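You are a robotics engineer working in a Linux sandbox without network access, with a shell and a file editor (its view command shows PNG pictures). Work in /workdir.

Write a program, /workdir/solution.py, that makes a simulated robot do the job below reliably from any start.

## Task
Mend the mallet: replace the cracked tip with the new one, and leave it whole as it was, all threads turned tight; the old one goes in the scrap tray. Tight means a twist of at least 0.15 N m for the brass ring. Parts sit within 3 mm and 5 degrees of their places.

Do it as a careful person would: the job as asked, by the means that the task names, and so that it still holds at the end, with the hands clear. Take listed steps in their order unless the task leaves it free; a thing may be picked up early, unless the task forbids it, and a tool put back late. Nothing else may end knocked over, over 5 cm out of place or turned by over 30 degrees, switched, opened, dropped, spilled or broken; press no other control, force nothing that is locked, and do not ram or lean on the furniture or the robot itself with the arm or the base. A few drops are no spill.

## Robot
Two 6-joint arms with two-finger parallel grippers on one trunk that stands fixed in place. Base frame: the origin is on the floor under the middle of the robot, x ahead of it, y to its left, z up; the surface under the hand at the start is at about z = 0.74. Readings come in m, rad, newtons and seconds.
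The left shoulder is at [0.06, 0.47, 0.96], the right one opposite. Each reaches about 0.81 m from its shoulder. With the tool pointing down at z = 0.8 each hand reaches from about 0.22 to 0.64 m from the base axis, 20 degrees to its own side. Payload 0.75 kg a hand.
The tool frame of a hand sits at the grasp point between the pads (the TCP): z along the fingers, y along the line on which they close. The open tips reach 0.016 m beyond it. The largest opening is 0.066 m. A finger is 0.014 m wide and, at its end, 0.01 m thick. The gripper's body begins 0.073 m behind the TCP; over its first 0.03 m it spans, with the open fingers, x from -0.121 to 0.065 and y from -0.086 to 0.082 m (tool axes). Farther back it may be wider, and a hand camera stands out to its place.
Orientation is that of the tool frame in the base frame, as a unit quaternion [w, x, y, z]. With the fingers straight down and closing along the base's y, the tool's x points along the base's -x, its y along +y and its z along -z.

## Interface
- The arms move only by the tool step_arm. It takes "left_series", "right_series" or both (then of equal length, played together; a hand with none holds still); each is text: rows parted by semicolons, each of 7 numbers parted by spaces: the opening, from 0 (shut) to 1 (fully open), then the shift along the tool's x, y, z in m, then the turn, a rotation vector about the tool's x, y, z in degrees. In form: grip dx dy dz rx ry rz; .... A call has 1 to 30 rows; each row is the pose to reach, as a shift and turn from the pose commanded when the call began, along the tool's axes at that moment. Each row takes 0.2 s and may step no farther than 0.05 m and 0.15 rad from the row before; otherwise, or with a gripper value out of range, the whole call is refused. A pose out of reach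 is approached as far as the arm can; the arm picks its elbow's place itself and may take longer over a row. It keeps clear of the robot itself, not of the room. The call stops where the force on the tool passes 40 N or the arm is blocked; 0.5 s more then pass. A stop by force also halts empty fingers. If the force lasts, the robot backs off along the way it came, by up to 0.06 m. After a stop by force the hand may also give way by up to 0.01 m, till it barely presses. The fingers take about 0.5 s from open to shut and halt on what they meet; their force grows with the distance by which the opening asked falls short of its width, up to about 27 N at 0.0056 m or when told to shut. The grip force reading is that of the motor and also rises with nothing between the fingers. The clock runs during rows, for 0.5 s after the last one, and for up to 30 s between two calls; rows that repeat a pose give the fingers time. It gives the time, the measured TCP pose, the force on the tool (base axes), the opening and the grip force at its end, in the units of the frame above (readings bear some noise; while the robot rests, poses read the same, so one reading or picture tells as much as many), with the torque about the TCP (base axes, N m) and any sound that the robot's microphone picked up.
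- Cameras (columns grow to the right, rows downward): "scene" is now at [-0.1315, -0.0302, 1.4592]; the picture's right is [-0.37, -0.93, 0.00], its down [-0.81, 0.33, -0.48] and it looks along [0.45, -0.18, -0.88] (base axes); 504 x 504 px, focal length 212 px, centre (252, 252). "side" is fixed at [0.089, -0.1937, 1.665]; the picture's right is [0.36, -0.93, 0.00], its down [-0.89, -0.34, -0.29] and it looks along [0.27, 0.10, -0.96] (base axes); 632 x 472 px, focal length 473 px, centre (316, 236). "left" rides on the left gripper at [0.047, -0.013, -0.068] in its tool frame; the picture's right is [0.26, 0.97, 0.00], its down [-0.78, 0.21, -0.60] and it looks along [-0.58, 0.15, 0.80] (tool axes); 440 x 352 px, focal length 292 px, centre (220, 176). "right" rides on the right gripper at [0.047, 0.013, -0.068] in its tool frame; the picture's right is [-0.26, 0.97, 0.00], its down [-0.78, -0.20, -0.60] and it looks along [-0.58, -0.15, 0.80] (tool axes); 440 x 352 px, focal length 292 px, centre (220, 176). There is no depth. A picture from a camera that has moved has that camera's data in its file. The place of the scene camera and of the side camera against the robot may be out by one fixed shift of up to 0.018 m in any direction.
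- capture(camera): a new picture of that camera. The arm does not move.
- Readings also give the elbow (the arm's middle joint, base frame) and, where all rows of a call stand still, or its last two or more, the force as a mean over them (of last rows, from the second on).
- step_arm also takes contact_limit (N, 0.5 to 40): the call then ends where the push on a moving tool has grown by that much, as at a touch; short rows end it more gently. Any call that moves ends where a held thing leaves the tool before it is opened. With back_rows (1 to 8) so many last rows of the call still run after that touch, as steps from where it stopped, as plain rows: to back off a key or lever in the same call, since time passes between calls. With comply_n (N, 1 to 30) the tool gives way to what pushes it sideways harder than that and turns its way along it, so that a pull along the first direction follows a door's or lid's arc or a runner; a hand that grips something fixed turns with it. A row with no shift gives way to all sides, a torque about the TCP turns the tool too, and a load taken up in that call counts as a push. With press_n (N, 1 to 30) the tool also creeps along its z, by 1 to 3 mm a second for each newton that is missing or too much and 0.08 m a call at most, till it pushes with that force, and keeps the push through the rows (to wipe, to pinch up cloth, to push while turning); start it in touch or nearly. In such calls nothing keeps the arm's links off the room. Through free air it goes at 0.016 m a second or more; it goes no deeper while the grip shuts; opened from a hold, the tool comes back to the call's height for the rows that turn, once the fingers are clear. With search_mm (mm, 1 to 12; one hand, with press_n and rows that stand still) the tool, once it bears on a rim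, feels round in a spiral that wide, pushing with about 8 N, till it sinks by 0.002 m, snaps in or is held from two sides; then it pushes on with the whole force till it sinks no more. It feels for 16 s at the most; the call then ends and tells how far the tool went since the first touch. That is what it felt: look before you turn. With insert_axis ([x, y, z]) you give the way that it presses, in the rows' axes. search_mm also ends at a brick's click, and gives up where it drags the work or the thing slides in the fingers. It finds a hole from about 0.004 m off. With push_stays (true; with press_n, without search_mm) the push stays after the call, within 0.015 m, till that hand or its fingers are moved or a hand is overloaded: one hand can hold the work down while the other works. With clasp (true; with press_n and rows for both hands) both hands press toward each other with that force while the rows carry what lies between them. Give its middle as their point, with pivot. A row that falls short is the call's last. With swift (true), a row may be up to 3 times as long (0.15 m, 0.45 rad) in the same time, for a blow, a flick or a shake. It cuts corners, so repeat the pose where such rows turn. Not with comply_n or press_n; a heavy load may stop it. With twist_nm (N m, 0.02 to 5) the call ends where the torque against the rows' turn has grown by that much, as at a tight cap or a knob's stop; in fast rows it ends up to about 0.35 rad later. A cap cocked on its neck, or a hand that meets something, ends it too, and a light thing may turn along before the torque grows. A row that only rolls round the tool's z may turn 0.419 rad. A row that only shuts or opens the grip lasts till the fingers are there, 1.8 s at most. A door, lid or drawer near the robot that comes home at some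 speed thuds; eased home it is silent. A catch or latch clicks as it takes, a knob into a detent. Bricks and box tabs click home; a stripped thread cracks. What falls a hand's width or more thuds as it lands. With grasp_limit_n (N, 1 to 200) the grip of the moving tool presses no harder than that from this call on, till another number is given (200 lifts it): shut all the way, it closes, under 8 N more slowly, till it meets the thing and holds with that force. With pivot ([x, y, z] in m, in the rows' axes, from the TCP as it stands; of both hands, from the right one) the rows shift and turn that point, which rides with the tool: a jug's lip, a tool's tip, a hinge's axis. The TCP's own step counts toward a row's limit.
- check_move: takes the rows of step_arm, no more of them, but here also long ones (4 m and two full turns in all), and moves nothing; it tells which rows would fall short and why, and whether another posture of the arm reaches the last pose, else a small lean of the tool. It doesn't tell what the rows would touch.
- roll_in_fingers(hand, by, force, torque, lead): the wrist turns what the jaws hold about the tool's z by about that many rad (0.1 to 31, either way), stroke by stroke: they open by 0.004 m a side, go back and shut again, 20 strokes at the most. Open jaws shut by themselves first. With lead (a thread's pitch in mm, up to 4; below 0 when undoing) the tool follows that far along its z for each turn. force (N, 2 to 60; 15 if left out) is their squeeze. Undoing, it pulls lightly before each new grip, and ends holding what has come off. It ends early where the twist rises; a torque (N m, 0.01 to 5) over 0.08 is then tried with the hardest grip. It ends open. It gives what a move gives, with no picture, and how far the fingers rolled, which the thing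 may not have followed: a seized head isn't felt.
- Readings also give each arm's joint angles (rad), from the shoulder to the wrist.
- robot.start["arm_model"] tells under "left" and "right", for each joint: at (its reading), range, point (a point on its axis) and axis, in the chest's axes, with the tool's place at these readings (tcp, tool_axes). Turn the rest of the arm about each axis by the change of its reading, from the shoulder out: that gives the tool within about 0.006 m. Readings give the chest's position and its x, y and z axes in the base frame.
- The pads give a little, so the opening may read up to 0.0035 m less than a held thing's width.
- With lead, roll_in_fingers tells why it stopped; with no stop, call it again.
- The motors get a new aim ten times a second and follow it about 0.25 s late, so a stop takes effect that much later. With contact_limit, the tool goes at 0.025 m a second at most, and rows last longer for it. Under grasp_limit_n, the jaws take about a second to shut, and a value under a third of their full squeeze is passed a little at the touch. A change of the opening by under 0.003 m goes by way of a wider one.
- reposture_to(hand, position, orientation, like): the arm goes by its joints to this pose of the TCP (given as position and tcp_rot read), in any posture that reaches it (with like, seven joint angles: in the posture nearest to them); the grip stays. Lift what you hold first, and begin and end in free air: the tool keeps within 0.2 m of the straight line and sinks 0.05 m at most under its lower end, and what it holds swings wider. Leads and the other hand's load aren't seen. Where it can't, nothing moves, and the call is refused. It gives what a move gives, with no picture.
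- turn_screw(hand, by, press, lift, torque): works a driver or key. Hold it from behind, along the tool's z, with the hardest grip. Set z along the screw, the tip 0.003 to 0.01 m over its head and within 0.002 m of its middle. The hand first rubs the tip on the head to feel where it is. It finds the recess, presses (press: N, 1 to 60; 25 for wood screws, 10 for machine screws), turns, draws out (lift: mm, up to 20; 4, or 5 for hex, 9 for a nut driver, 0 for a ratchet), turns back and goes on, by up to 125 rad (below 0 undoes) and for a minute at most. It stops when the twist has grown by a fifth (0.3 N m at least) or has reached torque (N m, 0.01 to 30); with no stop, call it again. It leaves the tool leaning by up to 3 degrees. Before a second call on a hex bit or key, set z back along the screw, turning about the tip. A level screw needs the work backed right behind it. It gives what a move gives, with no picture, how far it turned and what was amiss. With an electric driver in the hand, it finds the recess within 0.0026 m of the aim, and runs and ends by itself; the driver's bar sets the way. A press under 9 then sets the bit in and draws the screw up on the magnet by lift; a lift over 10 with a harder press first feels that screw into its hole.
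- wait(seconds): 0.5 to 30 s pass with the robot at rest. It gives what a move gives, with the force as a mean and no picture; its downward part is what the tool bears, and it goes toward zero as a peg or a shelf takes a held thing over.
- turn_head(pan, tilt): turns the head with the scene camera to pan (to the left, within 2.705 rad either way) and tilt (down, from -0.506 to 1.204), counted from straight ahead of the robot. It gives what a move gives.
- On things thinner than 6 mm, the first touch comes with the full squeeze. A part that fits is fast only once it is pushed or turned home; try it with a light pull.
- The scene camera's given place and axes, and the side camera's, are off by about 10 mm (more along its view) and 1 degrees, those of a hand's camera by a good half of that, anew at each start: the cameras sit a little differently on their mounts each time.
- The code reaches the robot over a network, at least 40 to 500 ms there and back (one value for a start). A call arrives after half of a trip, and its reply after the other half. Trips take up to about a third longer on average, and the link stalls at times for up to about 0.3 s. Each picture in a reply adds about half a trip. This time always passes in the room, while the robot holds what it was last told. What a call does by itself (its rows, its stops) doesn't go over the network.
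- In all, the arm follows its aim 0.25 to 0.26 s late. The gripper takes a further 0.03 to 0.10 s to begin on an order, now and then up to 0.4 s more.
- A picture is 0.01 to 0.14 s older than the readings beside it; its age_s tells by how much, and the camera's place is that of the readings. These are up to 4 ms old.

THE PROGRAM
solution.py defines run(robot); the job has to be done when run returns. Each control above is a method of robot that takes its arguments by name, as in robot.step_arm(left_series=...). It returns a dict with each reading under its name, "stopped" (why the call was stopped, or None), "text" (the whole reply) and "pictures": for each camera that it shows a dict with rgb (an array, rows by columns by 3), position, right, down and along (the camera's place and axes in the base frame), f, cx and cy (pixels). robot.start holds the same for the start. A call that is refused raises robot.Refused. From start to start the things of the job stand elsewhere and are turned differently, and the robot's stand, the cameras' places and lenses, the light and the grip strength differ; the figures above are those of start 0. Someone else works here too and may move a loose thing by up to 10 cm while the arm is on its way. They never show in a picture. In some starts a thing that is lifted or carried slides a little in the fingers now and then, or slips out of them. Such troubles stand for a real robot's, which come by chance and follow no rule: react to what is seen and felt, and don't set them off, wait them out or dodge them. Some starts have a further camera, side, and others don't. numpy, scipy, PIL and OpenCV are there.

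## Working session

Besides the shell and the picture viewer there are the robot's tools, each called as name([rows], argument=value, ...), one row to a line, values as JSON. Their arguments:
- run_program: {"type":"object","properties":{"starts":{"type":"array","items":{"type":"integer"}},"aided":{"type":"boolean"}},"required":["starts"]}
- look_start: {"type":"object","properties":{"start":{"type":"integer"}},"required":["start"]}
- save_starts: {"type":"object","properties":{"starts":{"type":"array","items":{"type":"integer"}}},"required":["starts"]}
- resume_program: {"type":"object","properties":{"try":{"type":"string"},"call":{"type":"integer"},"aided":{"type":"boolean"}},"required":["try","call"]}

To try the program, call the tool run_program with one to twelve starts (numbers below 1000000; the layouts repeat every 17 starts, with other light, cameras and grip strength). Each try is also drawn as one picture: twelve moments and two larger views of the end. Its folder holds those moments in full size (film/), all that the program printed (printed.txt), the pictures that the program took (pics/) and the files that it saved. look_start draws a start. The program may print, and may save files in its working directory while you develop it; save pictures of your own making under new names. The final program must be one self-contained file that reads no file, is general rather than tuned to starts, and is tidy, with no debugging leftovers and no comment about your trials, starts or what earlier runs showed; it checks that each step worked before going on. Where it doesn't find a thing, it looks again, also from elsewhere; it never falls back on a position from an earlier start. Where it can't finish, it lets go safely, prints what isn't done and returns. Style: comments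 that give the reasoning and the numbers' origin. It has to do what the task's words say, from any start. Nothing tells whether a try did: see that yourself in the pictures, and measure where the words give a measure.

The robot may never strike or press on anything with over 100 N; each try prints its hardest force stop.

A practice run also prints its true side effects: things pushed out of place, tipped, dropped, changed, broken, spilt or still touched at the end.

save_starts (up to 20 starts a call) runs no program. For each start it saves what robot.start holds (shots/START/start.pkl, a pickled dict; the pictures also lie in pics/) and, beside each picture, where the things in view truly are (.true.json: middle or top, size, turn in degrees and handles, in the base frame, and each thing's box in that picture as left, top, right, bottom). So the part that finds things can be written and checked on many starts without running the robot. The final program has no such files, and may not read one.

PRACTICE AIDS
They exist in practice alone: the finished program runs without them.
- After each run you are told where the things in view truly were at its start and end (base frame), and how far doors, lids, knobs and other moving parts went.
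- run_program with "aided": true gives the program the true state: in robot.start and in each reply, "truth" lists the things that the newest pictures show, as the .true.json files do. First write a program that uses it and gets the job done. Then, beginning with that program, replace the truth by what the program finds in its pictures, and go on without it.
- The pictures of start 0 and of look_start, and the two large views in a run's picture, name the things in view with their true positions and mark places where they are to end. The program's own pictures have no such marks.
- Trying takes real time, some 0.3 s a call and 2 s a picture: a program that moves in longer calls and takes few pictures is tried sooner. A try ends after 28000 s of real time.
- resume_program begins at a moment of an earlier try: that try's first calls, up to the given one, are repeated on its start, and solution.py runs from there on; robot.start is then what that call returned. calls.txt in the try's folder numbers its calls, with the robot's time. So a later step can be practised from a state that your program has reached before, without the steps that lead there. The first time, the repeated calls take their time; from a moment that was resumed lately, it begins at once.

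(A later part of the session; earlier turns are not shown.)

```bash
cd /workdir; cat src/p3.py
```

```text
# ---------------------------------------------------------------------------------------- arms

class Arm:
    """One arm. It takes and gives poses on the board; each look keeps that link true."""

    JOINTS = [0, 1, 3, 4, 5, 6]     # the third of the seven joints stands still
    # A joint rests this far off its aim under the arm's weight, and moves only once the aim
    # leads it by its friction over its stiffness (rad).
    SAG = np.array([0, -10, 2, 0, 0, 0]) * 1e-3
    FRICTION = np.array([5.5, 13, 9, 6, 5, 6]) * 1e-3

    def __init__(self, robot, side):
        self.robot, self.side = robot, side
        start = robot.start
        model, chest = start['arm_model'][side], pose(start['chest position'], np.transpose(start['chest axes']))
        self.home, self.limits, points, axes = (np.array(model[key])[self.JOINTS] for key in ('at', 'range', 'point', 'axis'))
        self.points, self.axes = apply(chest, points), unit(axes) @ chest[:3, :3].T
        self.home_tool = chest @ pose(model['tcp'], turn(turn_of(np.transpose(model['tool_axes']))))
        _, self.shoulder, elbow, _, wrist, _ = self.points
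        self.hand_length = np.linalg.norm(self.home_tool[:3, 3] - wrist)
        # 4 mm short of full stretch, the elbow is still bent by 13 degrees.
        self.reach = np.linalg.norm(elbow - self.shoulder) + np.linalg.norm(wrist - elbow) - 4 * MM
        self.roll_sign = np.sign(self.axes[5] @ self.home_tool[:3, 2])

        self.read(start)
        self.commanded, self.bias = self.chain(self.angles)[0], np.zeros(6)
        self.grip = 1.0
        self.told_mount = inverse(self.commanded) @ Picture(start['pictures'][side]).told
        self.mount = None           # the camera's true pose in the tool frame
        self.offsets = np.zeros(6)  # true joint angles less their readings
        self.set_board(np.eye(4))

    def set_board(self, board):
        """Start anew from a rough pose of the board in the base frame."""
        self.from_base, self.rest = inverse(board), np.zeros(6)
        self.doubt = np.diag(np.r_[np.array([1, 1, 1.5, 2, 2, 4]) * DEG, 0, 0, 5 * MM] ** 2)    # 2 to 6 degrees in all
        self.loosen()

    def loosen(self):
        """Allow for a board that lies 25 mm and 2 degrees off: the waist's offset takes up its turn."""
        self.doubt += np.diag(np.r_[2 * DEG, np.zeros(5), 25 * MM, 25 * MM, 0] ** 2)
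        self.rough, self.tied = True, False

    # Kinematics

    def chain(self, angles):
        """The tool's pose in the base frame at these joint angles, and its Jacobian."""
        T, axes, points = np.eye(4), [], []
        for axis, point, angle in zip(self.axes, self.points, angles - self.home):
            axes.append(T[:3, :3] @ axis)
            points.append(apply(T, point))
            rotation = turn(axis * angle)
            T = T @ pose(point - rotation @ point, rotation)
        T = T @ self.home_tool
        return T, np.c_[np.cross(axes, T[:3, 3] - points), axes].T

    def model(self, angles):
        """The same on the board, with the joints' offsets."""
        T, J = self.chain(angles + self.offsets)
        return self.from_base @ T, np.kron(np.eye(2), self.from_base[:3, :3]) @ J

    def tool(self, angles=None):
        return nudged(self.model(self.angles if angles is None else angles)[0], self.rest)

    def solve(self, goal, angles):
        """Joint angles for a pose, by damped steps from nearby angles, and what they miss it by."""
        for _ in range(20):
            T, J = self.model(angles)
            miss = step_to(goal, nudged(T, self.rest))
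            if np.abs(miss).max() < 1e-5:
                break
            change = np.linalg.solve(J.T @ J + 1e-6 * np.eye(6), J.T @ miss)
            angles = angles + change / max(1, np.abs(change).max() / 0.4)
        return angles, np.abs(miss).max()

    def posture(self, goal):
        """Joint angles for a pose with the elbow up; the roll may lie beyond its range."""
        now, then = (apply(T, -self.hand_length * UP) - self.points[0] for T in (self.home_tool, inverse(self.from_base) @ goal))
        angles = self.home.copy()
        angles[0] += self.axes[0, 2] * np.arctan2(np.cross(now, then)[2], now[:2] @ then[:2])
        R = self.tool(angles)[:3, :3].T @ goal[:3, :3]
        angles[5] += self.roll_sign * np.arctan2(R[1, 0] - R[0, 1], R[0, 0] + R[1, 1])
        angles, miss = self.solve(goal, angles)
        angles[5] = wrapped(angles[5])
        return angles if miss < MM else None

    def joints_for(self, goal):
        """Joint angles for a pose, or None if the arm cannot take it with room to spare."""
        if self.stretch(goal) > 0.5 * MM:
            return None
        angles = self.posture(goal)
        # With the hand in line with the forearm, the wrist's two rolls would swing about.
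        if angles is None or angles[4] < 0.3 or (np.abs(angles - self.limits.mean(1)) > np.ptp(self.limits, axis=1) / 2 - 0.1).any():
            return None
        return angles

    def to_shoulder(self, point):
        return apply(self.from_base, self.shoulder) - point

    def stretch(self, goal):
        """How far the wrist would lie beyond its reach."""
        return np.linalg.norm(self.to_shoulder(apply(goal, -self.hand_length * UP))) - self.reach

    def within_reach(self, goal, ahead=0.0):
        """The pose, leant as far as the reach demands, about a point so far ahead of the TCP."""
        if self.stretch(goal) <= 0:
            return goal
        pivot, hand = goal @ pose(ahead * UP), self.hand_length + ahead
        way = self.to_shoulder(pivot[:3, 3])
        far = np.linalg.norm(way)
        allowed = np.arccos(min((far ** 2 + hand ** 2 - self.reach ** 2) / (2 * far * hand), 1))
        lean = np.arccos(-goal[:3, 2] @ way / far) - allowed
        return nudged(pivot, np.r_[0, 0, 0, lean * unit(np.cross(way, goal[:3, 2]))]) @ pose(-ahead * UP)

    def with_roll(self, goal, roll):
        """The pose, within reach and turned about its z till the wrist's roll stands at this angle."""
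        goal = self.within_reach(goal)
        angles = self.posture(goal)
        if angles is None:
            raise Setback('a place is out of reach')
        return goal @ pose(axes=turn((roll - self.roll_sign * angles[5]) * UP))

    # Motion

    def read(self, reply):
        w, x, y, z = reply[self.side + '_tcp_rot']
        self.angles = np.array(reply[self.side + '_joint angles'])[self.JOINTS]
        self.refine(pose(reply[self.side + '_position'], Rotation.from_quat([x, y, z, w]).as_matrix()), 0.6e-3)
        self.opening = reply[self.side + '_grip_width']
        self.twist = np.dot(reply[self.side + '_ft_torque'], self.chain(self.angles)[0][:3, 2])

    def refine(self, told, slack):
        """Angles are read to 1 mrad, places to 0.1 mm: let the angles follow the told pose."""
        T, J = self.chain(self.angles)
        self.angles = self.angles + J.T @ np.linalg.solve(J @ J.T + spread(0.2, 0.06) / slack ** 2, step_to(told, T))

    def play(self, aims, **options):
        """Command these poses of the base frame in turn. Returns why a call was stopped, if so."""
        rows = [self.commanded]
        for aim in aims:        # a row may step 0.05 m and 0.15 rad
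            last, step = rows[-1], step_to(aim, rows[-1])
            count = int(max(np.linalg.norm(step[:3]) / 0.048, np.linalg.norm(step[3:]) / 0.145)) + 1
            rows += [nudged(last, step * (k + 1) / count) for k in range(count)]
        for first in range(1, len(rows), 30):
            call = rows[first:first + 30]
            steps = [inverse(self.commanded) @ row for row in call]
            series = '; '.join(' '.join(f'{value:.5f}' for value in (self.grip, *T[:3, 3], *turn_of(T) / DEG)) for T in steps)
            reply = self.robot.step_arm(**{self.side + '_series': series}, **options)
            self.read(reply)
            self.commanded = call[-1]
            if reply['stopped']:    # the robot then takes the measured pose for its command
                self.commanded, self.bias = self.chain(self.angles)[0], np.zeros(6)
                return reply['stopped']
        return None

    def move(self, goal, pace=30 * MM, touch=False):
        """Go straight to a pose, so far a row. With touch, the goal may lie inside a thing."""
        goal = self.within_reach(goal)
        start, first = self.tool(), self.angles
        near = np.abs(step_to(goal, start)).max() < 0.3
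        last = self.solve(goal, first)[0] if near else self.posture(goal)
        if last is None:
            raise Setback('a place is out of reach')
        last[5] = np.clip(last[5], *self.limits[5] * 0.99)
        shift = goal[:3, 3] - start[:3, 3]
        count = int(max(np.linalg.norm(shift) / pace, np.abs(last - first).max() / 0.12)) + 1
        angles, way, aims = first, np.zeros(6), []
        for share in np.arange(1, count + 1) / count:
            between = first + share * (last - first)    # turning with the joints keeps the roll in range
            ahead, _ = self.solve(self.within_reach(pose(start[:3, 3] + share * shift, self.tool(between)[:3, :3])), between)
            way = np.where(np.abs(ahead - angles) > 0.6e-3, np.sign(ahead - angles), way)
            angles = ahead
            aims.append(angles + self.FRICTION * way)
        aims += [aims[-1]] if touch else [aims[-1], angles]     # at rest, friction holds the joints
        stopped = self.play([nudged(self.chain(aim + self.SAG)[0], self.bias) for aim in aims])
        if stopped:
            raise Setback(f'the {self.side} arm was stopped: {stopped}')
        if not touch:       # a miss of 1 or 2 mm is mostly stick-slip, a greater one will come again
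            miss = step_to(self.chain(angles)[0], self.chain(self.angles)[0])
            self.bias += miss * np.clip(np.linalg.norm(miss[:3]) / (10 * MM), 0.3, 0.8)

    def settle(self, goal, within=0.7 * MM, pace=10 * MM):
        """Move to a pose and correct what stick-slip leaves."""
        for attempt in range(10):
            self.move(goal, pace)
            miss = np.abs((goal - self.tool())[:3, 3] * [1, 1, 0.6]).max()      # height matters less
            if miss < within * (1 + 0.1 * attempt):
                break
        if miss > 4 * MM:
            raise Setback(f'the {self.side} hand stays {miss / MM:.0f} mm off its place')

    def roll(self, by, rise=0.0, **options):
        """Turn about the tool's z from the pose last commanded, so that a push stays on."""
        count = int(abs(by) / 0.14) + 1
        return self.play([self.commanded @ pose(-rise * share * UP, turn(by * share * UP))
                          for share in np.arange(1, count + 1) / count], **options)

    def open_to(self, opening):
        self.grip = min(opening / FULL_OPENING, 1.0)
        self.play([self.commanded] * 3)

    def park(self):
        """Straight up, then to its own side, out of the cameras' view and the other arm's way."""
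        spot = self.from_base @ pointing_down([0.32, np.copysign(0.40, self.shoulder[1]), 1.06], 0)
        if np.linalg.norm(spot[:3, 3] - self.tool()[:3, 3]) > 0.04:
            self.move(raised(self.tool(), max(spot[2, 3] - 0.06 - self.tool()[2, 3], 0)))
            self.move(spot)

    # Sight

    def picture(self):
        picture = Picture(self.robot.capture(camera=self.side)['pictures'][self.side])
        self.refine(picture.told @ inverse(self.told_mount), 3e-3)      # the joints creep after a move
        return picture

    def calibrate(self):
        """Find the camera's true place on the hand by the fingers, at two openings."""
        views = []
        for opening in (36 * MM, FULL_OPENING):
            self.open_to(opening)
            views.append((self.picture(), self.opening))
        self.mount = fit_mount(self.told_mount, views)

    def look(self):
        """A picture, with the camera placed by the board in it. Sets tied: whether that worked.

        The joints' offsets and the board's place are the state of a Kalman filter.
        """
        picture = self.picture()
        for finger in both_fingers(FINGER, self.opening):
            picture.hidden |= picture.cover(apply(inverse(self.mount), finger))
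        T, J = self.model(self.angles)
        J = np.c_[J, np.eye(6, 3)]
        # Between looks the offsets change with the load, and the loose board may slide.
        self.doubt += np.diag(np.r_[np.full(6, 0.04 * DEG), np.array([0.6, 0.6, 0.2]) * MM] ** 2)
        prior = J @ self.doubt @ J.T + spread(0.3, 0.1)
        step, covariance, share = fit_board(picture, T, self.mount, prior, self.rough)
        self.tied = share > 0.6
        if self.tied:
            gain = self.doubt @ J.T @ np.linalg.inv(prior)
            self.offsets += gain[:6] @ step
            self.from_base[:3, 3] += gain[6:] @ step
            self.doubt -= gain @ (prior - covariance) @ gain.T
            self.rest, self.rough = step_to(nudged(T, step), self.model(self.angles)[0]), False
        picture.camera = self.tool() @ self.mount
        return picture
```

```bash
cd /workdir; sed -n 1,370p src/p4.py
```

```text
# ------------------------------------------------------------------------------- holding things

HEADINGS = np.arange(24) * 15 * DEG
LEANS = np.array([0, 8, 16, -16, 24, -24, 32, -32, 40, 45, 50]) * DEG
LYING = 100 * DEG       # a tip's tilt when it lies on its flange and its body's end
OVER_ALL = 88 * MM      # the mallet's top is at 77 mm
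STROKE = 5.6            # rad of the wrist's roll, whose range is 6.1
STROKE_RISE = PITCH * STROKE / (2 * np.pi)
TIGHT = 0.37            # N m: the 0.15 asked for, the wrist's own friction of up to 0.15, and a margin


def gap_between(a, b):
    return np.linalg.norm(a[:2] - b[:2])


def over_stud(point):
    return np.hypot(*point[:2]) < 14 * MM


def middle_of(part, place):
    return apply(place, part.middle)


def play_for(part):
    """The opening that takes the part in with 7 mm to spare on each side."""
    return np.ptp(part.corners[:, 0]) + 14 * MM


def grasp_of(part, place, heading, lean, floor):
    """The tool pose that has the pads at the part's waist, and their ends clear of the floor."""
    tool, axis = pointing_down((0, 0, 0), heading, lean), place[:3, 2]
    tool[:3, 3] = apply(place, part.waist * UP) - apply(tool, PAD_DEPTH * UP)
    if tilt_of(place) < 135 * DEG:      # a leaning pad's corner reaches farther toward the part's foot
        lowest = ((apply(tool, PAD_END) - place[:3, 3]) @ axis).min()
        tool[:3, 3] += axis * (part.waist + PAD_DEPTH - PAD_END[0, 2] - lowest)
    return raised(tool, max(floor + 1.5 * MM - apply(tool, PAD_END)[:, 2].min(), 0))


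def grasp_headings(place):
    """The fingers close across a part's axis: any way if it stands, along it if it lies."""
    if abs(place[2, 2]) > np.cos(20 * DEG):
        return HEADINGS
    return np.arctan2(place[1, 2], place[0, 2]) + np.array([0, np.pi])


def set_downs(part, held, spot, tilts):
    """Tool poses at which the held part rests over the spot, its axis at one of these tilts."""
    poses = []
    for tilt, heading in itertools.product(tilts, HEADINGS):
        lean = wrapped(np.arctan2(-held[0, 2], -held[2, 2]) - tilt)
        if abs(lean) < 62 * DEG:
            tool = pointing_down((0, 0, 0), heading, lean)
            tool[:2, 3] = (spot - middle_of(part, tool @ held))[:2]
            lowest = apply(tool @ held, part.corners)[:, 2].min()
            if not over_stud(spot):     # beside the stud, the fingers' ends have room below the part
                lowest = min(lowest, apply(tool, PAD_END)[:, 2].min())
            poses.append(raised(tool, spot[2] - lowest))
    return poses


# -------------------------------------------------------------------------------------- the job

class Job:
    """The work on the board. A look at the stud decides each step, so any step can be taken up again."""

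    def __init__(self, robot):
        self.robot = robot
        self.troubles = (Setback, robot.Refused, ValueError, cv2.error)     # the last two: from a useless picture
        self.arms = [Arm(robot, side) for side in ('left', 'right')]
        self.arm = None         # the one at work; the other is parked
        self.board = None       # its rough pose in the base frame
        self.far_view = None    # the picture that showed it
        self.places = {}        # poses of loose things, seen from close by or set down there
        self.hints = {}         # where to look first for things that have gone astray
        self.blocked = []       # spots at which a part would not go down
        self.load = None        # the part in the fingers
        self.held = None        # its pose in the tool frame
        self.setbacks = 0
        self.scrapped = False   # the cracked tip was seen in the tray
        self.twist = 0.0        # the greatest twist that the ring has borne on the new tip
        self.to_do = 'finding the mallet'

    # The room to move in

    def floor_at(self, point, thing=None):
        """The height at which a thing would rest there."""
        if thing is not TRAY:
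            if over_stud(point):
                return TIP_SEATED
            if Prism(BLOCK).beside(point) < 0:
                return BLOCK[:, 2].max()
            if self.in_tray(point):
                return TRAY_FLOOR
        return 0.0 if Prism(BOARD).beside(point) < 0 else -BOARD_THICKNESS

    def floor_under(self, part, place):
        """How low the fingers may go beside a part: on the stud, down to the handle."""
        return 40 * MM if over_stud(place[:3, 3]) else apply(place, part.corners)[:, 2].min()

    def in_tray(self, point):
        return TRAY in self.places and Prism(apply(self.places[TRAY], TRAY.corners)).beside(point) < -4 * MM

    def obstacles(self, part=None, at_mallet=False):
        """What the hand must keep clear of while it handles this part."""
        deck = apply(inverse(self.board), DECK + self.robot.start['chest position'])
        solids = [BLOCK, *REST, *HANDLE, deck]
        if not at_mallet:
            solids.append(np.vstack([HEAD, NEW_TIP.corners + TIP_SEATED * UP]))
        for thing, place in self.places.items():
            if thing is TRAY:
                solids += [apply(place, wall) for wall in TRAY_WALLS]
            elif thing is not part and not over_stud(place[:3, 3]):
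                solids.append(apply(place, thing.corners))
        return [Prism(solid) for solid in solids]

    def easiest(self, arm, tools, opening, obstacles):
        """Of these tool poses, the cost and pose of the one that is clearest and easiest to take."""
        fingers, body = hand_points(opening)
        points, board, ranked = np.vstack([fingers, body]), Prism(BOARD), []
        for tool in tools:
            hand = apply(tool, points)
            gap = min(hand[len(fingers):, 2].min(), *(prism.distance(hand).min() for prism in obstacles))
            if gap > 0 and arm.stretch(tool) < 0.5 * MM:
                # 12 mm is ample room. Beyond the board stand things that are not modelled.
                cost = 4 * max(1 - gap / (12 * MM), 0) ** 2 + max(board.beside(hand).max(), 0) / 0.1
                ranked.append((cost + 1.5 * (np.pi - tilt_of(tool)), tool))
        best = (np.inf, None)
        for cost, tool in sorted(ranked, key=lambda entry: entry[0]):
            angles = arm.joints_for(tool) if cost < best[0] else None
            if angles is not None:
                cost += 0.06 * abs(angles[5]) + 0.03 * abs(angles[5] - arm.angles[5]) + 0.2 * abs(angles[3])
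                best = min(best, (cost, tool), key=lambda entry: entry[0])
        return best

    def travel(self, goal):
        """Up, across over all that is on the board, and down to the goal."""
        arm = self.arm
        points = np.vstack(hand_points(arm.opening))
        if self.load:
            points = np.vstack([points, apply(self.held, self.load.corners)])

        def lifted(tool):
            return raised(tool, max(OVER_ALL - apply(tool, points)[:, 2].min(), 0))

        step = step_to(goal, arm.tool())
        if np.linalg.norm(step[:2]) > 10 * MM or np.linalg.norm(step[3:]) > 10 * DEG:
            if lifted(arm.tool())[2, 3] > arm.tool()[2, 3] + 3 * MM:
                arm.move(lifted(arm.tool()), 15 * MM)
            if lifted(goal)[2, 3] > goal[2, 3]:
                arm.move(lifted(goal))
        arm.move(goal, 20 * MM)
        self.check_load()

    # Finding things

    def far_pictures(self):
        """Pictures of the table with the arms out of the way, from ever other directions."""
        for arm in self.arms:
            arm.park()
        self.arm = None
        for camera in ('scene', 'side'):
            if camera in self.robot.start['pictures']:
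                yield Picture(self.robot.capture(camera=camera)['pictures'][camera])
        for pan in (0.0, 0.6, -0.6):
            self.robot.turn_head(pan=pan, tilt=0.95)
            yield Picture(self.robot.capture(camera='scene')['pictures']['scene'])

    def survey(self):
        """Find the board from afar, and tie an arm to it."""
        working, self.board = self.arm if self.load else None, None
        for picture in self.far_pictures():
            self.board = find_board(picture)
            if self.board is not None:
                break
        else:
            self.arm = working
            raise Setback('the work board is not to be seen')
        self.far_view = picture
        for arm in self.arms:
            arm.set_board(self.board)
        self.use(working or self.nearest_arm(np.zeros(3)))

    def nearest_arm(self, point):
        return min(self.arms, key=lambda arm: np.linalg.norm(arm.to_shoulder(point)))

    def use(self, arm):
        """Bring this arm over the mallet, and tie it to the board by looks from several sides."""
        if arm is self.arm:
            return
        if self.arm:
            self.arm.park()
        self.arm = arm
        back = unit(arm.to_shoulder(np.zeros(3)) * [1, 1, 0])
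        heading = np.arctan2(-back[1], -back[0])
        arm.move(pointing_down(0.05 * back + 0.28 * UP, heading))
        for height, aside in ((0.17, 0), (0.15, 0.6), (0.13, -0.6), (0.2, 0)):
            arm.move(pointing_down(0.04 * back + height * UP, heading + aside))
            if arm.mount is None:
                arm.calibrate()
            if arm.mount is not None:
                known = arm.tied
                arm.look()
                if known and arm.tied:
                    return
        raise Setback(f'the {arm.side} camera does not find its fingers or the board')

    def look(self):
        """A hand picture; it also tells how the load sits in the fingers now."""
        picture = self.arm.look()
        if self.load:
            tool = self.arm.tool()
            # Between the pads a part can slide and pitch, but hardly move or turn toward a pad.
            prior = spread((1.5, 0.4, 2), (1, 6, 1), tool[:3, :3])
            best = (0.55, tool @ self.held)
            # A fit follows a slide of 2 or 3 mm; greater ones need a first guess of their own.
            for aside, down in itertools.product((0, 4, -4, 8, -8), (0, 4, 8, -4)):
                if best[0] < 0.8:
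                    guess = raised(tool @ pose([aside * MM, 0, 0]) @ self.held, -down * MM)
                    place, share = fit_part(self.load, [picture], guess, prior, (12, 6, 4, 3, 1.5), face=True)
                    best = max(best, (share - 0.01 * np.hypot(aside, down), place), key=lambda fit: fit[0])
            self.held = inverse(tool) @ best[1]
            for solid in self.load.solids:
                picture.hidden |= grown(picture.cover(apply(inverse(self.arm.mount) @ self.held, solid)), 2)
        return picture

    def view(self, spot, unlike=None):
        """Look at a spot from above it, if asked from another side than an earlier picture. May be None."""
        near = self.nearest_arm(spot)
        if not self.load and np.linalg.norm(self.arm.to_shoulder(spot)) > max(0.76, np.linalg.norm(near.to_shoulder(spot))):
            self.use(near)
        headings = [heading for heading in HEADINGS
                    if unlike is None or unit(unlike.camera[:2, 2]) @ turn(heading * UP)[:2, 0] < 0.5]
        # From 14 cm up, a spot 2 cm ahead shows clear of the fingers; past a load it takes 18 cm.
        # What lies off the board is looked at from farther back, away from whatever stands there.
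        height, ahead = 0.18 if self.load else 0.14, 20 * MM + np.clip(Prism(BOARD).beside(spot), 0, 80 * MM)
        tools = [self.arm.within_reach(pointing_down([*spot[:2], height], heading) @ pose([ahead, 0, 0]), height)
                 for heading in headings]
        _, tool = self.easiest(self.arm, tools, FULL_OPENING, self.obstacles())
        if tool is None:
            return None
        self.travel(tool)
        return self.look()

    def sightings(self, part, picture):
        """(score, pose) of what may be the part, leaving out the other parts and the stud's dark recess."""
        others = [middle_of(other, place) for other, place in self.places.items() if other not in (part, TRAY) and part is not TRAY]
        others += [STUD_TOP * UP] * (part is OLD_TIP)

        def taken(point):
            return any(np.linalg.norm(unit(point - picture.camera[:3, 3]) - unit(other - picture.camera[:3, 3]))
                       < 14 * MM / np.linalg.norm(other - picture.camera[:3, 3]) for other in others)

        return [(score, place) for score, place in sightings(part, picture, lambda point: self.floor_at(point, part))
                if score > 0.3 and not taken(middle_of(part, place))]

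    def leads(self, part):
        """Poses at which the part may be: where it was, then what wider and wider views show."""
        def glimpses(picture):
            seen = self.sightings(part, picture)
            seen.sort(key=lambda entry: 4 * max(Prism(BOARD).beside(entry[1][:3, 3]), 0) - entry[0])
            return [place for _, place in seen[:2]]

        if part in self.places:
            self.hints[part] = self.places.pop(part)
        if part in self.hints:
            yield self.hints[part]
        else:
            yield from glimpses(self.far_view)[:1]
        for x, heading in itertools.product((0.0, 0.14, -0.08), HEADINGS[self.setbacks % 4::4]):
            tool = self.arm.within_reach(pointing_down([x, 0, 0.19], heading))
            if self.arm.joints_for(tool) is not None:
                self.travel(tool)
                yield from glimpses(self.look())

    def confirm(self, part, lead):
        """The part's pose if one pose near the lead explains the views from two sides, else None."""
        spot, pictures, guesses = middle_of(part, lead), [], []
        for _ in range(2):
            picture = self.view(spot, *pictures)
            seen = self.sightings(part, picture) if picture else []
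            if seen:
                guesses.append(max(seen, key=lambda entry: entry[0] - 2 * gap_between(middle_of(part, entry[1]), spot))[1])
                spot = middle_of(part, guesses[-1])
            if not guesses:
                return None
            pictures += [picture] * bool(picture)
        score, place = best_fit(part, pictures, [lead, *guesses], spread((5, 5, 2), (5, 5, 10)))
        if score < 0.8 and len(guesses) == 2 and part is not TRAY:
            middle = crossing(pictures, np.array([middle_of(part, guess) for guess in guesses]))
            if 0 < middle[2] - self.floor_at(middle) < 60 * MM:
                # A free pose can be made to fit more things, so it has to fit better.
                free_score, free_place = fit_tumbled(part, pictures, middle)
                score, place = max((score, place), (free_score - 0.07, free_place), key=lambda fit: fit[0])
        return place if score > 0.6 else None

    def find(self, part):
        """The part's pose on the board."""
        if not self.load:
            self.arm.open_to(FULL_OPENING)
        refuted = []
        for lead in self.leads(part):
            if sum(gap_between(middle_of(part, lead), spot) < 15 * MM for spot in refuted) < 2:
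                place = self.confirm(part, lead)
                if place is not None:
                    self.places[part] = place
                    return place
                refuted.append(middle_of(part, lead))
        raise Setback(f'the {part.name} is not to be found')

    def stud_views(self):
        """Two pictures from different sides: together they tell heights on the mallet."""
        self.use(self.nearest_arm(np.zeros(3)))
        self.arm.open_to(FULL_OPENING)
        # Glare on brass can spoil the view from one side, so each setback moves both sides on.
        rolls = np.array([-1.1, 1.1]) + (0, 0.7, -0.7, 1.4, -1.4)[self.setbacks % 5]
        pictures = []
        for roll in sorted(rolls, key=lambda roll: abs(roll - self.arm.roll_sign * self.arm.angles[5])):
            self.travel(self.arm.with_roll(pointing_down(105 * MM * UP, 0), roll))
            pictures.append(self.look())
        if not self.arm.tied:
            raise Setback('the board is not where it was')
        return pictures

    def tray_holds_tip(self):
        """Whether a patch that is not red, of half a tip's size or more, shows inside the tray."""
        tray = self.find(TRAY)
        picture = self.look()
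        inside = picture.cover(apply(inverse(picture.camera) @ tray, box((-33, 33), (-33, 33), (4, 16))))
        patch = inside & picture.mask['drab'] & ~picture.hidden
        return patch.sum() > (20 * MM * picture.f / np.linalg.norm(tray[:3, 3] - picture.camera[:3, 3])) ** 2 / 2

    # Carrying things

    def check_load(self):
        if self.load and self.arm.opening < self.load.width - 6 * MM:
            part, self.load = self.load, None
            spot = middle_of(part, self.arm.tool() @ self.held)
            self.hints[part] = part.resting(0, 0, np.r_[spot[:2], self.floor_at(spot)])
            raise Setback(f'the {part.name} slipped out of the fingers')

    def plan(self, part, place, spot, tilts, arms):
        """The arm and grasp that best take the part from its place to rest over the spot."""
        best = (np.inf, None, None)
        here, there = (self.obstacles(part, over_stud(point)) for point in (place[:3, 3], spot))
        for arm, lean in itertools.product(arms, LEANS):
            handicap = 0.0 if arm is self.arm else 1.0
            if handicap + 1.5 * abs(lean) >= best[0]:
                continue
            grasps = [grasp_of(part, place, heading, lean, self.floor_under(part, place)) for heading in grasp_headings(place)]
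            for group in [grasps] if len(grasps) > 2 else [grasps[:1], grasps[1:]]:
                first, grasp = self.easiest(arm, group, play_for(part), here)
                if first + handicap < best[0]:
                    held = inverse(grasp) @ place
                    second, _ = self.easiest(arm, set_downs(part, held, spot, tilts), play_for(part), there)
                    best = min(best, (first + second + handicap, arm, grasp), key=lambda entry: entry[0])
        return best[1:]

    def pick(self, part, spot, tilts):
        """Take the part from where it was seen. False if no grasp lets it rest at the spot as asked."""
        place = self.places[part]
        arm, grasp = self.plan(part, place, spot, tilts, self.arms)
        if arm is None:
            return False
        self.use(arm)
        arm.open_to(play_for(part))
        heading = np.arctan2(-grasp[0, 1], grasp[1, 1])
        lean = np.arcsin(grasp[:2, 2] @ [np.cos(heading), np.sin(heading)])
        # Look from ever closer: the aim gets better, and someone may have moved the part.
        for distance in (40 * MM, 0.0):
```

```bash
cd /workdir; sed -n 370,720p src/p4.py
```

```text
        for distance in (40 * MM, 0.0):
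            self.travel(raised(grasp, distance))
            if not distance:
                arm.settle(grasp, 1 * MM)
            picture = self.look()
            seen, share = fit_part(part, [picture], place, spread((4, 4, 1), (2, 2, 10)), (20, 12, 6, 3, 1.5))
            if np.sqrt(share) * likeness(part, picture, seen) < 0.55:
                raise Setback(f'the {part.name} is not where it was')
            place = self.places[part] = seen
            heading = min(grasp_headings(place), key=lambda other: abs(wrapped(other - heading)))
            grasp = grasp_of(part, place, heading, lean, self.floor_under(part, place))
        if np.abs(step_to(grasp, arm.tool())[:3]).max() > 1.5 * MM:
            arm.settle(grasp, 1 * MM)
        self.take_hold(part, place)
        arm.move(raised(arm.tool(), 15 * MM), 5 * MM)
        self.check_load()
        return True

    def take_hold(self, part, place):
        self.arm.open_to(0.0)
        if not part.width - 4 * MM < self.arm.opening < np.ptp(part.corners[:, 0]) + 2 * MM:
            raise Setback(f'the fingers closed to {self.arm.opening / MM:.0f} mm, not on the {part.name}')
        self.load, self.held = part, inverse(self.arm.tool()) @ place
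        self.places.pop(part, None)
        # The pads centre the part and square its axis.
        axis = self.held[:3, 2]
        self.held = nudged(self.held, np.r_[0, 0, 0, np.cross(axis, unit(axis * [1, 0, 1]))])
        self.held[1, 3] = 0.0

    def aim(self, spot, tilts, like=None):
        """The tool pose that sets the load down at the spot; the one most like an earlier one, if given."""
        tools = set_downs(self.load, self.held, spot, tilts)
        if like is not None and tools:
            return min(tools, key=lambda tool: np.linalg.norm(step_to(tool, like)[3:]))
        _, tool = self.easiest(self.arm, tools, play_for(self.load), self.obstacles(self.load, over_stud(spot)))
        if tool is None:
            raise Setback(f'there is no room to set the {self.load.name} down')
        return tool

    def let_go(self):
        """Stop pushing, open, and draw the fingers up."""
        arm, part = self.arm, self.load
        self.places[part] = arm.tool() @ self.held
        arm.move(arm.tool(), touch=True)
        arm.open_to(play_for(part))
        self.load = None
        arm.move(raised(arm.tool(), 25 * MM), 8 * MM)

    def lower(self, tool):
        """Feel down to 1 mm past a pose. Returns how far above it the hand stays."""
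        self.arm.move(raised(tool, -1 * MM), 2 * MM, touch=True)
        self.check_load()
        return self.arm.tool()[2, 3] - tool[2, 3]

    def put_down(self, spot, tilts):
        tool = self.aim(spot, tilts)
        self.travel(raised(tool, 30 * MM))
        self.look()
        tool = self.aim(spot, tilts, tool)
        self.arm.settle(raised(tool, 5 * MM), 2 * MM)
        if self.lower(tool) > 10 * MM:      # more than a slide in the fingers could explain
            self.blocked.append(spot)
            raise Setback(f'something is in the way of the {self.load.name}')
        self.let_go()

    def free_spots(self, part):
        """Spots on the board with room for the hand and in easy reach, best first."""
        spots = box(np.arange(-120, 201, 20), np.arange(-70, 91, 20), (0,))
        solids = self.obstacles(part) + [Prism(apply(place, thing.corners)) for thing, place in self.places.items() if thing is TRAY]
        solids += [Prism(spot + box((-20, 20), (-20, 20), (0,))) for spot in self.blocked]
        room = np.min([prism.beside(spots) for prism in solids], 0)
        stretch = np.array([self.arm.stretch(pointing_down(spot + 0.1 * UP, 0)) for spot in spots])
        merit = np.minimum(room, 55 * MM) - 0.1 * np.linalg.norm(spots, axis=1) - np.maximum(stretch + 20 * MM, 0)
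        return spots[np.argsort(-merit)]

    def put_aside(self):
        """Set the load on the board: upright if the hand can, else as it would lie."""
        part = self.load
        lying = part.rests[-1][0] * DEG
        for tilts, spot in itertools.product(([0.0], [lying, -lying], [np.pi]), self.free_spots(part)[:8]):
            tools = set_downs(part, self.held, spot, tilts)
            if self.easiest(self.arm, tools, play_for(part), self.obstacles(part))[1] is not None:
                return self.put_down(spot, tilts)
        raise Setback(f'there is no room for the {part.name}')

    def fetch_upright(self, part, height):
        """Pick the part up so that it can be set upright on the stud; lay it anew first if need be."""
        lying = part.rests[-1][0] * DEG
        for _ in range(3):
            self.find(part)
            if self.pick(part, height * UP, [0.0]):
                return
            for spot in self.free_spots(part)[:3]:
                if self.pick(part, spot, [lying, -lying]):
                    self.put_down(spot, [lying, -lying])
                    break
        raise Setback(f'the {part.name} cannot be stood up')

    # The steps

    def take_stock(self):
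        """Look at the stud, and find all that lies about. Returns the part on top of the stud."""
        pictures = self.stud_views()
        top, place = top_of_stud(pictures)
        self.places = {part: at for part, at in self.places.items() if not over_stud(at[:3, 3])}
        if top is None:
            raise Setback(f'the {self.clear_stud(pictures).name} sat askew on the stud')
        if top is RING_ON:
            self.places[RING] = place
            if self.scrapped:
                if not shows_new_tip(pictures):
                    raise Setback('the new tip does not show in the ring')
                self.places[NEW_TIP] = pose(TIP_SEATED * UP)
        elif top is not RECESS:
            self.places[top] = place
        for part in (TRAY, NEW_TIP, RING):      # the hand must keep clear of these
            if part not in self.places:
                self.find(part)
        if top is RECESS and not self.scrapped:
            self.scrapped = self.tray_holds_tip() or self.in_tray(self.find(OLD_TIP)[:3, 3])
        return top

    def clear_stud(self, pictures):
        """Lift off a part that sits askew on the stud, and put it aside. Returns the part."""
        # A tip may be pulled only once the ring is known to be off it.
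        part = RING if RING not in self.places else NEW_TIP if self.scrapped else OLD_TIP
        score, place = fit_tumbled(part, pictures, 68 * MM * UP, 50 * DEG if part is RING else np.pi)
        if score < 0.6 or part is RING and middle_of(RING, place)[2] < RING_FREE + RING.middle[2] + 4 * MM:
            raise Setback('what is on the stud cannot be told')
        self.places[part] = place
        if not self.pick(part, self.free_spots(part)[0], [0.0, LYING, -LYING, np.pi]):
            raise Setback(f'the {part.name} sits askew on the stud, out of reach')
        self.put_aside()
        return part

    def next_step(self):
        """Take the step that the state of things calls for. False if none is left."""
        top = self.take_stock()
        if not self.scrapped:
            if top is RING_ON:
                self.take_ring_off()
            else:
                self.scrap_old_tip()
        elif top is NEW_TIP:
            self.set_ring_on()
        elif top is not RING_ON:
            self.seat_new_tip()
        elif self.twist < TIGHT or self.places[RING][2, 3] > RING_TIGHT + 1.5 * MM:
            self.screw_ring_on()
        else:
            return False
        return True

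    def grip_ring(self, height, roll):
        """Close the fingers on the ring on the stud, with the wrist's roll at this angle. Returns its pose."""
        def grasp(ring):
            return self.arm.with_roll(grasp_of(RING, pose(ring[:3, 3]), 0, 0, 0), roll)

        self.arm.open_to(play_for(RING))
        self.arm.move(raised(grasp(pose(height * UP)), 10 * MM))
        ring, share = fit_part(RING_ON, [self.look()], pose(height * UP), spread(1.5, 1.5))
        if share < 0.5:     # glare hides its outline: the board tells its place nearly as well
            ring = pose(height * UP)
            if not self.arm.tied:
                raise Setback('the ring is not where it was')
        self.arm.settle(grasp(ring), 0.8 * MM)
        self.arm.open_to(0.0)
        if abs(self.arm.opening - RING.width) > 3 * MM:
            raise Setback('the fingers missed the ring')
        return ring

    def ring_is_free(self):
        """Whether the lifted ring has left the cracked tip behind, which else hides its top's far side."""
        picture, mount = self.arm.picture(), self.arm.mount
        top = apply(self.held, RING.middle * 2)
        far_side = top + 13 * MM * unit((top - mount[:3, 3]) * [1, 1, 0]) + box((-1, 0, 1), (-3, 0, 3), (0,))
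        return picture.at(picture.loose_mask['grey'], picture.project(apply(inverse(mount), far_side))).mean() < 0.5

    def take_ring_off(self):
        self.to_do = 'taking the ring off'
        self.use(self.nearest_arm(np.zeros(3)))
        arm, height = self.arm, self.places[RING][2, 3]
        self.travel(arm.with_roll(pointing_down(105 * MM * UP, 0), STROKE / 2))
        for _ in range(8):
            ring = self.grip_ring(height, STROKE / 2)
            held = inverse(arm.tool()) @ ring
            height = min(ring[2, 3] + STROKE_RISE, RING_FREE)
            last = height == RING_FREE
            # Let go at the thread's end, the ring catches again: so the last stroke draws it up.
            arm.roll(-STROKE, STROKE_RISE + last * 6 * MM)
            if last:
                start = arm.tool()
                self.take_hold(RING, start @ held)
                # If the thread still holds, this lifts the mallet too, but not out of its socket.
                arm.move(raised(start, RING_FREE + 10 * MM - (start @ self.held)[2, 3]), 3 * MM)
                self.check_load()
                if self.ring_is_free():
                    arm.move(raised(arm.tool(), 25 * MM), 5 * MM)
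                    self.look()
                    return self.put_aside()
                self.load = None
                arm.move(raised(start, -2 * MM), 2 * MM, touch=True)
        raise Setback('the ring does not come off')

    def scrap_old_tip(self):
        def spot():     # near the tray's middle, on the side away from the robot's deck
            return apply(self.places[TRAY], TRAY_FLOOR * UP) + 6 * MM * self.board[0, :3]

        self.to_do = 'putting the cracked tip in the tray'
        if OLD_TIP not in self.places:
            self.find(OLD_TIP)
        tilts = [0.0, LYING, -LYING, np.pi]
        if not self.pick(OLD_TIP, spot(), tilts):
            raise Setback('the cracked tip cannot be brought to the tray')
        self.find(TRAY)
        self.put_down(spot(), tilts)

    def seat_new_tip(self):
        self.to_do = 'seating the new tip'
        self.fetch_upright(NEW_TIP, TIP_SEATED)
        arm, spot = self.arm, TIP_SEATED * UP
        tool = self.aim(spot, [0.0])
        # The spigot drops in from about 1 mm off. On the rim it does not slide in, so each miss is
        # lifted off, looked at anew, and tried a little to the side.
        for miss in range(14):
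            self.travel(raised(tool @ pose(-21 * MM * UP), 21 * MM))    # the camera sees past the tip
            recess, share = fit_part(RECESS, [self.look()], pose(STUD_TOP * UP), spread((1.5, 1.5, 0.3), 1.5))
            if not arm.tied:
                raise Setback('the board is not where it was')
            if share > 0.62:
                spot = np.r_[recess[:2, 3], TIP_SEATED]
            aside = (miss > 1) * (0.8 + 0.1 * miss) * MM * turn(2.4 * miss * UP)[:, 0]
            tool = self.aim(spot + aside, [0.0], tool)
            arm.move(raised(tool, 14 * MM), 10 * MM)
            arm.settle(raised(tool, 8 * MM), 0.6 * MM)
            if self.lower(tool) < 3 * MM:       # on the rim it stays 5 mm up
                return self.let_go()
            arm.move(raised(tool, 12 * MM), 4 * MM)
        raise Setback('the new tip does not go into the stud')

    def set_ring_on(self):
        self.to_do = 'setting the ring on'
        self.fetch_upright(RING, RING_FREE)
        arm, spot = self.arm, np.r_[self.places[NEW_TIP][:2, 3], RING_FREE]
        tool = self.aim(spot, [0.0])
        for _ in range(5):
            self.travel(raised(tool, 36 * MM))
            self.look()
            tool = self.aim(spot, [0.0], tool)
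            arm.settle(raised(tool, 26 * MM), 0.8 * MM)      # 4 mm over the tip
            arm.move(raised(tool, 8 * MM), 3 * MM, touch=True)
            self.lower(tool)
            if self.ring_may_have_caught():
                return self.let_go()
        raise Setback('the ring does not go over the tip')

    def ring_may_have_caught(self):
        """Whether the held ring is so low on the stud that a lift might take the mallet along.

        With its lip on the tip's top it stays 11 mm over the thread; 7.5 leaves room for error.
        """
        ring = (self.arm.tool() @ self.held)[:3, 3]
        return self.load is RING and over_stud(ring) and ring[2] < RING_FREE + 7.5 * MM

    def screw_ring_on(self):
        self.to_do = 'turning the ring tight'
        self.use(self.nearest_arm(np.zeros(3)))
        arm, height = self.arm, self.places[RING][2, 3]
        self.travel(arm.with_roll(pointing_down(105 * MM * UP, 0), -STROKE / 2))
        if self.twist > TIGHT:      # it has jammed short of its place: a stroke back lets it square itself
            self.grip_ring(height, STROKE / 2)
            arm.roll(-STROKE, STROKE_RISE)
            self.twist, self.setbacks = 0.0, self.setbacks + 1
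        for _ in range(8):
            self.grip_ring(height, -STROKE / 2)
            # 4 mm of the arm's give is a push of 3 N: without it the thread draws the mallet up.
            arm.move(raised(arm.tool(), -4 * MM), 2 * MM, touch=True)
            stopped = arm.roll(STROKE, -STROKE_RISE, twist_nm=0.2)
            height = max(height - STROKE_RISE, RING_TIGHT)
            if stopped or height == RING_TIGHT:
                self.tighten()
            arm.move(arm.tool(), touch=True)
            if self.twist > TIGHT:
                return arm.open_to(play_for(RING))
        raise Setback('the ring does not get tight')

    def tighten(self):
        """Turn on in small steps till the twist is well over what is asked, or the wrist is at its end."""
        arm = self.arm
        for _ in range(15):
            if self.twist < TIGHT + 0.08 and arm.roll_sign * arm.angles[5] < 2.97:
                arm.roll(0.02)
                self.twist = max(self.twist, -arm.twist)

    # Setbacks

    def recover(self):
        """Get back to an empty hand over a known board."""
        arm = self.arm
        if arm:
            with suppress(Setback):
                self.check_load()
            if self.load and self.ring_may_have_caught():
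                self.load = None
            if not self.load:
                arm.open_to(max(arm.opening + 14 * MM, 30 * MM))
            arm.move(raised(arm.tool(), max(125 * MM - arm.tool()[2, 3], 0)), 8 * MM)
            if arm.mount is not None and self.view(np.zeros(3)) and not arm.tied:
                arm.loosen()
                self.look()
        if not arm or not arm.tied:
            self.survey()
        if self.load:
            self.put_aside()

    def finish(self):
        """Leave nothing in the fingers, and take the hands away."""
        if self.load:
            with suppress(*self.troubles):
                self.recover()
        if self.load:       # no good place was found for it: straight down onto what is there
            with suppress(*self.troubles):
                place = self.arm.tool() @ self.held
                drop = self.floor_at(place[:3, 3]) - apply(place, self.load.corners)[:, 2].min()
                self.arm.move(raised(self.arm.tool(), drop), 3 * MM, touch=True)
            self.arm.open_to(play_for(self.load))
        for arm in self.arms:
            with suppress(*self.troubles):
                arm.park()


def run(robot):
    job = Job(robot)
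    mended, in_order = False, False
    for _ in range(30):     # the job takes five steps and a last look; the rest is for setbacks
        try:
            if not in_order:
                job.recover()
                in_order = True
            mended = not job.next_step()
        except job.troubles as trouble:
            print(f'Setback: {trouble}.')
            job.setbacks, in_order = job.setbacks + 1, False
        if mended or job.setbacks > 12:
            break
    job.finish()
    if mended:
        print(f'The mallet is mended; the ring bore a twist of {job.twist:.2f} N m by the reading.')
    else:
        print(f'Not done: {job.to_do}, and what comes after it.')
```

```bash
cd /workdir; cat dev/hook.py; cat dev/drop.py; cat v.sh; cat tmp/ed.py; ls runs | tail -30; cat summ.py | head -50
```

```text
# ==== dev hook
import pickle, time, traceback
np.set_printoptions(precision=1, suppress=True, linewidth=200, floatmode='fixed')
import builtins
_LOG = open('log.txt', 'w')
def print(*a, **k):
    builtins.print(*a, **k, file=_LOG, flush=True)
    if a and str(a[0]).startswith(('Setback', 'The ', 'Not', 'EXP')): builtins.print(DEV.get('t', 0), *[str(x).replace('; the commanded pose is now the measured one', '').replace('arm was stopped: stopped ', '')[:100] for x in a], **k)
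DEV = dict(log=[], truth={}, job=None, depth=0, last=None)
def _f(v):
    if isinstance(v, Part): return v.name
    if isinstance(v, Arm): return v.side
    if isinstance(v, np.ndarray) and v.shape == (4, 4):
        return '<%.1f %.1f %.1f t%.0f>' % (*v[:3, 3] * 1e3, min(tilt_of(v), 9) / DEG)
    if isinstance(v, np.ndarray) and v.shape == (3,): return '(%.0f %.0f %.0f)' % tuple(v * 1e3)
    if isinstance(v, (float, np.floating)): return '%.4f' % v
    if isinstance(v, Picture): return 'pic'
    if isinstance(v, (list, tuple, np.ndarray)): return '[' + ','.join(_f(x) for x in v) + ']'
    return str(v)
def _truth():
    t = DEV['truth']
    if 'mallet work board' not in t: return ''
    b = t['mallet work board']; R = turn(b['yaw'] * DEG * UP)
    o = np.r_[b['centre'][:2], .748] - R @ [.04, .02, 0]
    return ' | '.join('%s %s t%s' % (n[:5], ((np.array(t[n]['centre']) - o) @ R * 1e3).round().astype(int), t[n]['tilt']) for n in ('brass ring', 'cracked tip', 'tip', 'scrap tray', 'mallet') if n in t) + ' | board %s %s' % (b['centre'][:2], b['yaw'])
def _trace(cls, name, truth=False):
    f = getattr(cls, name)
    def g(self, *a, **k):
        DEV['depth'] += 1;
        try: r = f(self, *a, **k)
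        except Exception as e:
            r = 'EXC %r' % e; raise
        finally:
            DEV['depth'] -= 1
            print('%4d' % DEV.get('t', 0), ' ' * DEV['depth'] + name, *map(_f, a), '->', _f(r), ('   ## ' + _truth()) if truth and DEV['truth'] else '')
        return r
    g.__name__ = name
    setattr(cls, name, g)
for _n in 'survey find confirm clear_stud tray_holds_tip plan ring_is_free lower put_down recover'.split(): _trace(Job, _n)
for _n in 'pick let_go grip_ring tighten take_ring_off scrap_old_tip seat_new_tip set_ring_on screw_ring_on finish'.split(): _trace(Job, _n, True)
_read = Arm.read
def read(self, r):
    _read(self, r); DEV['t'] = r['time_s']; DEV['last'] = r
    for t in r.get('truth', []):
        if 'centre' in t: DEV['truth'][t['name']] = t
    if r['stopped']: print('     STOP', r['stopped'])
    F = np.linalg.norm(r[self.side + '_force'])
    if F > 22: print('     FORCE', r[self.side + '_force'], _f(self.tool()) if hasattr(self, 'rest') else '')
Arm.read = read
_settle = Arm.settle
def settle(self, goal, *a, **k):
    t = DEV['t']
    try: _settle(self, goal, *a, **k)
    finally: print('%4d' % DEV['t'], ' ' * DEV['depth'] + 'settle', _f(goal), (self.tool()[:3, 3] - goal[:3, 3]) * 1e3, '%.0fs' % (DEV['t'] - t), 'bias', self.bias[:3] * 1e3)
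Arm.settle = settle
_roll = Arm.roll
def roll(self, by, *a, **k):
    r = _roll(self, by, *a, **k); print('%4d' % DEV['t'], ' ' * DEV['depth'] + 'roll %.2f -> %.2f twist %.2f z %.1f w %.1f' % (by, self.roll_sign * self.angles[5], self.twist, self.tool()[2, 3] * 1e3, self.opening * 1e3)); return r
Arm.roll = roll
_init = Picture.__init__
def init(self, data): _init(self, data); self.data = data
Picture.__init__ = init
_fb = fit_board
def fit_board(*a, **k):
    r = _fb(*a, **k); DEV['share'] = r[2]; return r
_look = Arm.look
def look(self):
    T = self.tool(); p = _look(self); s = step_to(self.tool(), T); j = DEV['job']
    DEV['log'].append(dict(data={k: v for k, v in p.data.items()}, tool=self.tool(), mount=self.mount, width=self.opening, t=DEV['t'], truth=dict(DEV['truth']), tied=self.tied,
                           load=j.load.name if j.load else None, held=j.held, places={k.name: v for k, v in j.places.items()}, board=j.board))
    print('%4d' % DEV['t'], ' ' * DEV['depth'] + 'look#%d' % (len(DEV['log']) - 1), _f(self.tool()), '%.2f' % DEV['share'], s[:3] * 1e3, s[3:] / DEG, 'UNTIED' * (not self.tied))
    return p
Arm.look = look
_jl = Job.look
def jlook(self):
    h = self.held; p = _jl(self)
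    if self.load: _fits('held', _f(self.held), 'moved', step_to(self.held, h)[[0, 2]] * 1e3, 'NOFIT' * np.allclose(self.held, h))
    return p
Job.look = jlook
_si = Job.sightings
def sight(self, part, picture):
    r = _si(self, part, picture); print('    ', ' ' * DEV['depth'] + ' sight', part.name, *['%.2f%s' % (s, _f(p)) for s, p in r[:3]]); return r
Job.sightings = sight
_fp = fit_part
def fit_part(part, pictures, guess, *a, **k):
    r = _fp(part, pictures, guess, *a, **k)
    import sys
    who = sys._getframe(1).f_code.co_name
    if who == '<listcomp>': who = sys._getframe(2).f_code.co_name
    if who == 'best_fit':
        w = sys._getframe(2)
        while w.f_code.co_name in ('<listcomp>', 'best_fit'): w = w.f_back
        if w.f_code.co_name == 'fit_tumbled': return r
    if who != 'sightings':
        DEV.setdefault('fits', []).append('%s %.2f' % (part.name[:5], r[1]) + ('' if part is RECESS else '/' + '/'.join('%.2f' % likeness(part, p, r[0]) for p in pictures)))
        if who in ('pick', 'seat_new_tip', 'grip_ring'): _fits(_f(r[0]))
    return r
def _fits(*a): print('    ', ' ' * DEV['depth'] + ' fits', *DEV.pop('fits', []), *a)
_ft = fit_tumbled
def fit_tumbled(part, *a):
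    r = _ft(part, *a); _fits('tumbled', part.name, _f(a[1]), _f(r)); return r
_ts = top_of_stud
def top_of_stud(p):
    r = _ts(p); _fits('=>', _f(r), '   ## ' + _truth()); return r
_cf = Job.confirm
def confirm(self, *a):
    r = _cf(self, *a); _fits(); return r
Job.confirm = confirm
_ji = Job.__init__
def jinit(self, robot): DEV['job'] = self; _ji(self, robot)
Job.__init__ = jinit
_run = run
def run(robot):
    t0 = time.process_time()
    try: _run(robot)
    finally:
        for l in DEV['log']: l['data']['rgb'] = cv2.imencode('.png', l['data']['rgb'])[1]
        pickle.dump(DEV['log'], open('log.pkl', 'wb'))
        print('cpu %.0f s, robot %.0f s' % (time.process_time() - t0, DEV['t']), *[(a.side, a.offsets / DEG) for a in DEV['job'].arms])

# ==== dev: deliberate drops
_play = Arm.play
def play(self, aims, **o):
    j = DEV['job']
    if 'rng' not in DEV: DEV['rng'] = np.random.default_rng(int(abs(sum(self.robot.start['left_position']) * 1e4)) + SEED); DEV['drops'] = {}; DEV['was'] = None
    rng = DEV['rng']
    if j.load is not DEV['was']:
        DEV['was'] = j.load; DEV['left'] = None
        key = (j.load, j.to_do)
        if j.load and DEV['drops'].get(key, 0) < 1 and rng.random() < 0.85: DEV['left'] = int(rng.integers(4, 32))
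    if j.load and self is j.arm and DEV['left'] is not None and self.grip == 0:
        if DEV['left'] < len(aims):
            k = DEV['left']; DEV['left'] = None; key = (j.load, j.to_do); DEV['drops'][key] = DEV['drops'].get(key, 0) + 1
            if k: _play(self, aims[:k], **o)
            print('DROP', j.load.name, _f(self.tool() @ j.held))
            self.grip = (j.load.width + 5 * MM) / FULL_OPENING; _play(self, (aims[k:] + aims[-1:] * 3)[:3])
            self.grip = 0.0; _play(self, [self.commanded] * 2)
            self.commanded, self.bias = self.commanded, self.bias
            return 'dropped ' + j.load.name
        DEV['left'] -= len(aims)
    return _play(self, aims, **o)
Arm.play = play
SEED = 0
#!/bin/bash
# v.sh run from to [width]
f=$(ls -d runs/$1*|head -1); [ -f $f/log.txt ] && f=$f/log.txt || f=$f/printed.txt
sed -n "$2,$3p" $f | sed -e 's/ \+/ /g' | cut -c1-${4:-130}
def edit(path,*pairs):
    s=open(path).read()
    for old,new in pairs:
        if isinstance(old,tuple):
            a=s.index(old[0]); b=s.index(old[1],a+1) if old[1] else len(s); s=s[:a]+new+s[b:]
        else:
            assert s.count(old)==1,(s.count(old),old); s=s.replace(old,new)
    open(path,'w').write(s)
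019_start102
019_start106
019_start108
020_start1
021_start101
021_start106
021_start108
021_start111
021_start113
021_start117
022_start108
022_start206
022_start207
022_start209
022_start211
022_start212
022_start214
022_start216
022_start217
022_start218
022_start219
022_start220
023_start216
023_start217
023_start300
023_start301
023_start302
023_start303
023_start304
023_start305
import pickle, json, glob, sys, numpy as np
for s in map(int,sys.argv[1:]):
    st=pickle.load(open(f'shots/{s}/start.pkl','rb'))
    th={}
    for f in glob.glob(f'shots/{s}/pics/*.true.json'):
        for t in json.load(open(f))['things']:
            if 'centre' in t: th[t['name']]=t
    print('==',s,list(st['pictures']), 'head',st['head pan, tilt'],'L',st['left_position'],'R',st['right_position'], 'scene', st['pictures']['scene']['position'], st['pictures']['scene']['f'], st['pictures']['scene']['rgb'].shape, st['pictures']['left']['f'],st['pictures']['left']['rgb'].shape, st['chest position'])
    for n in ['mallet work board','mallet','brass ring','cracked tip','tip','scrap tray','mallet leaflet']:
        t=th.get(n)
        if t: print('   ',n,t['centre'],t['size'],t['yaw'],t['tilt'],t['foot_top_z'])
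    print('    others',[ (n,t['centre']) for n,t in th.items() if n not in ['mallet work board','mallet','brass ring','cracked tip','tip','scrap tray','mallet leaflet']])
```

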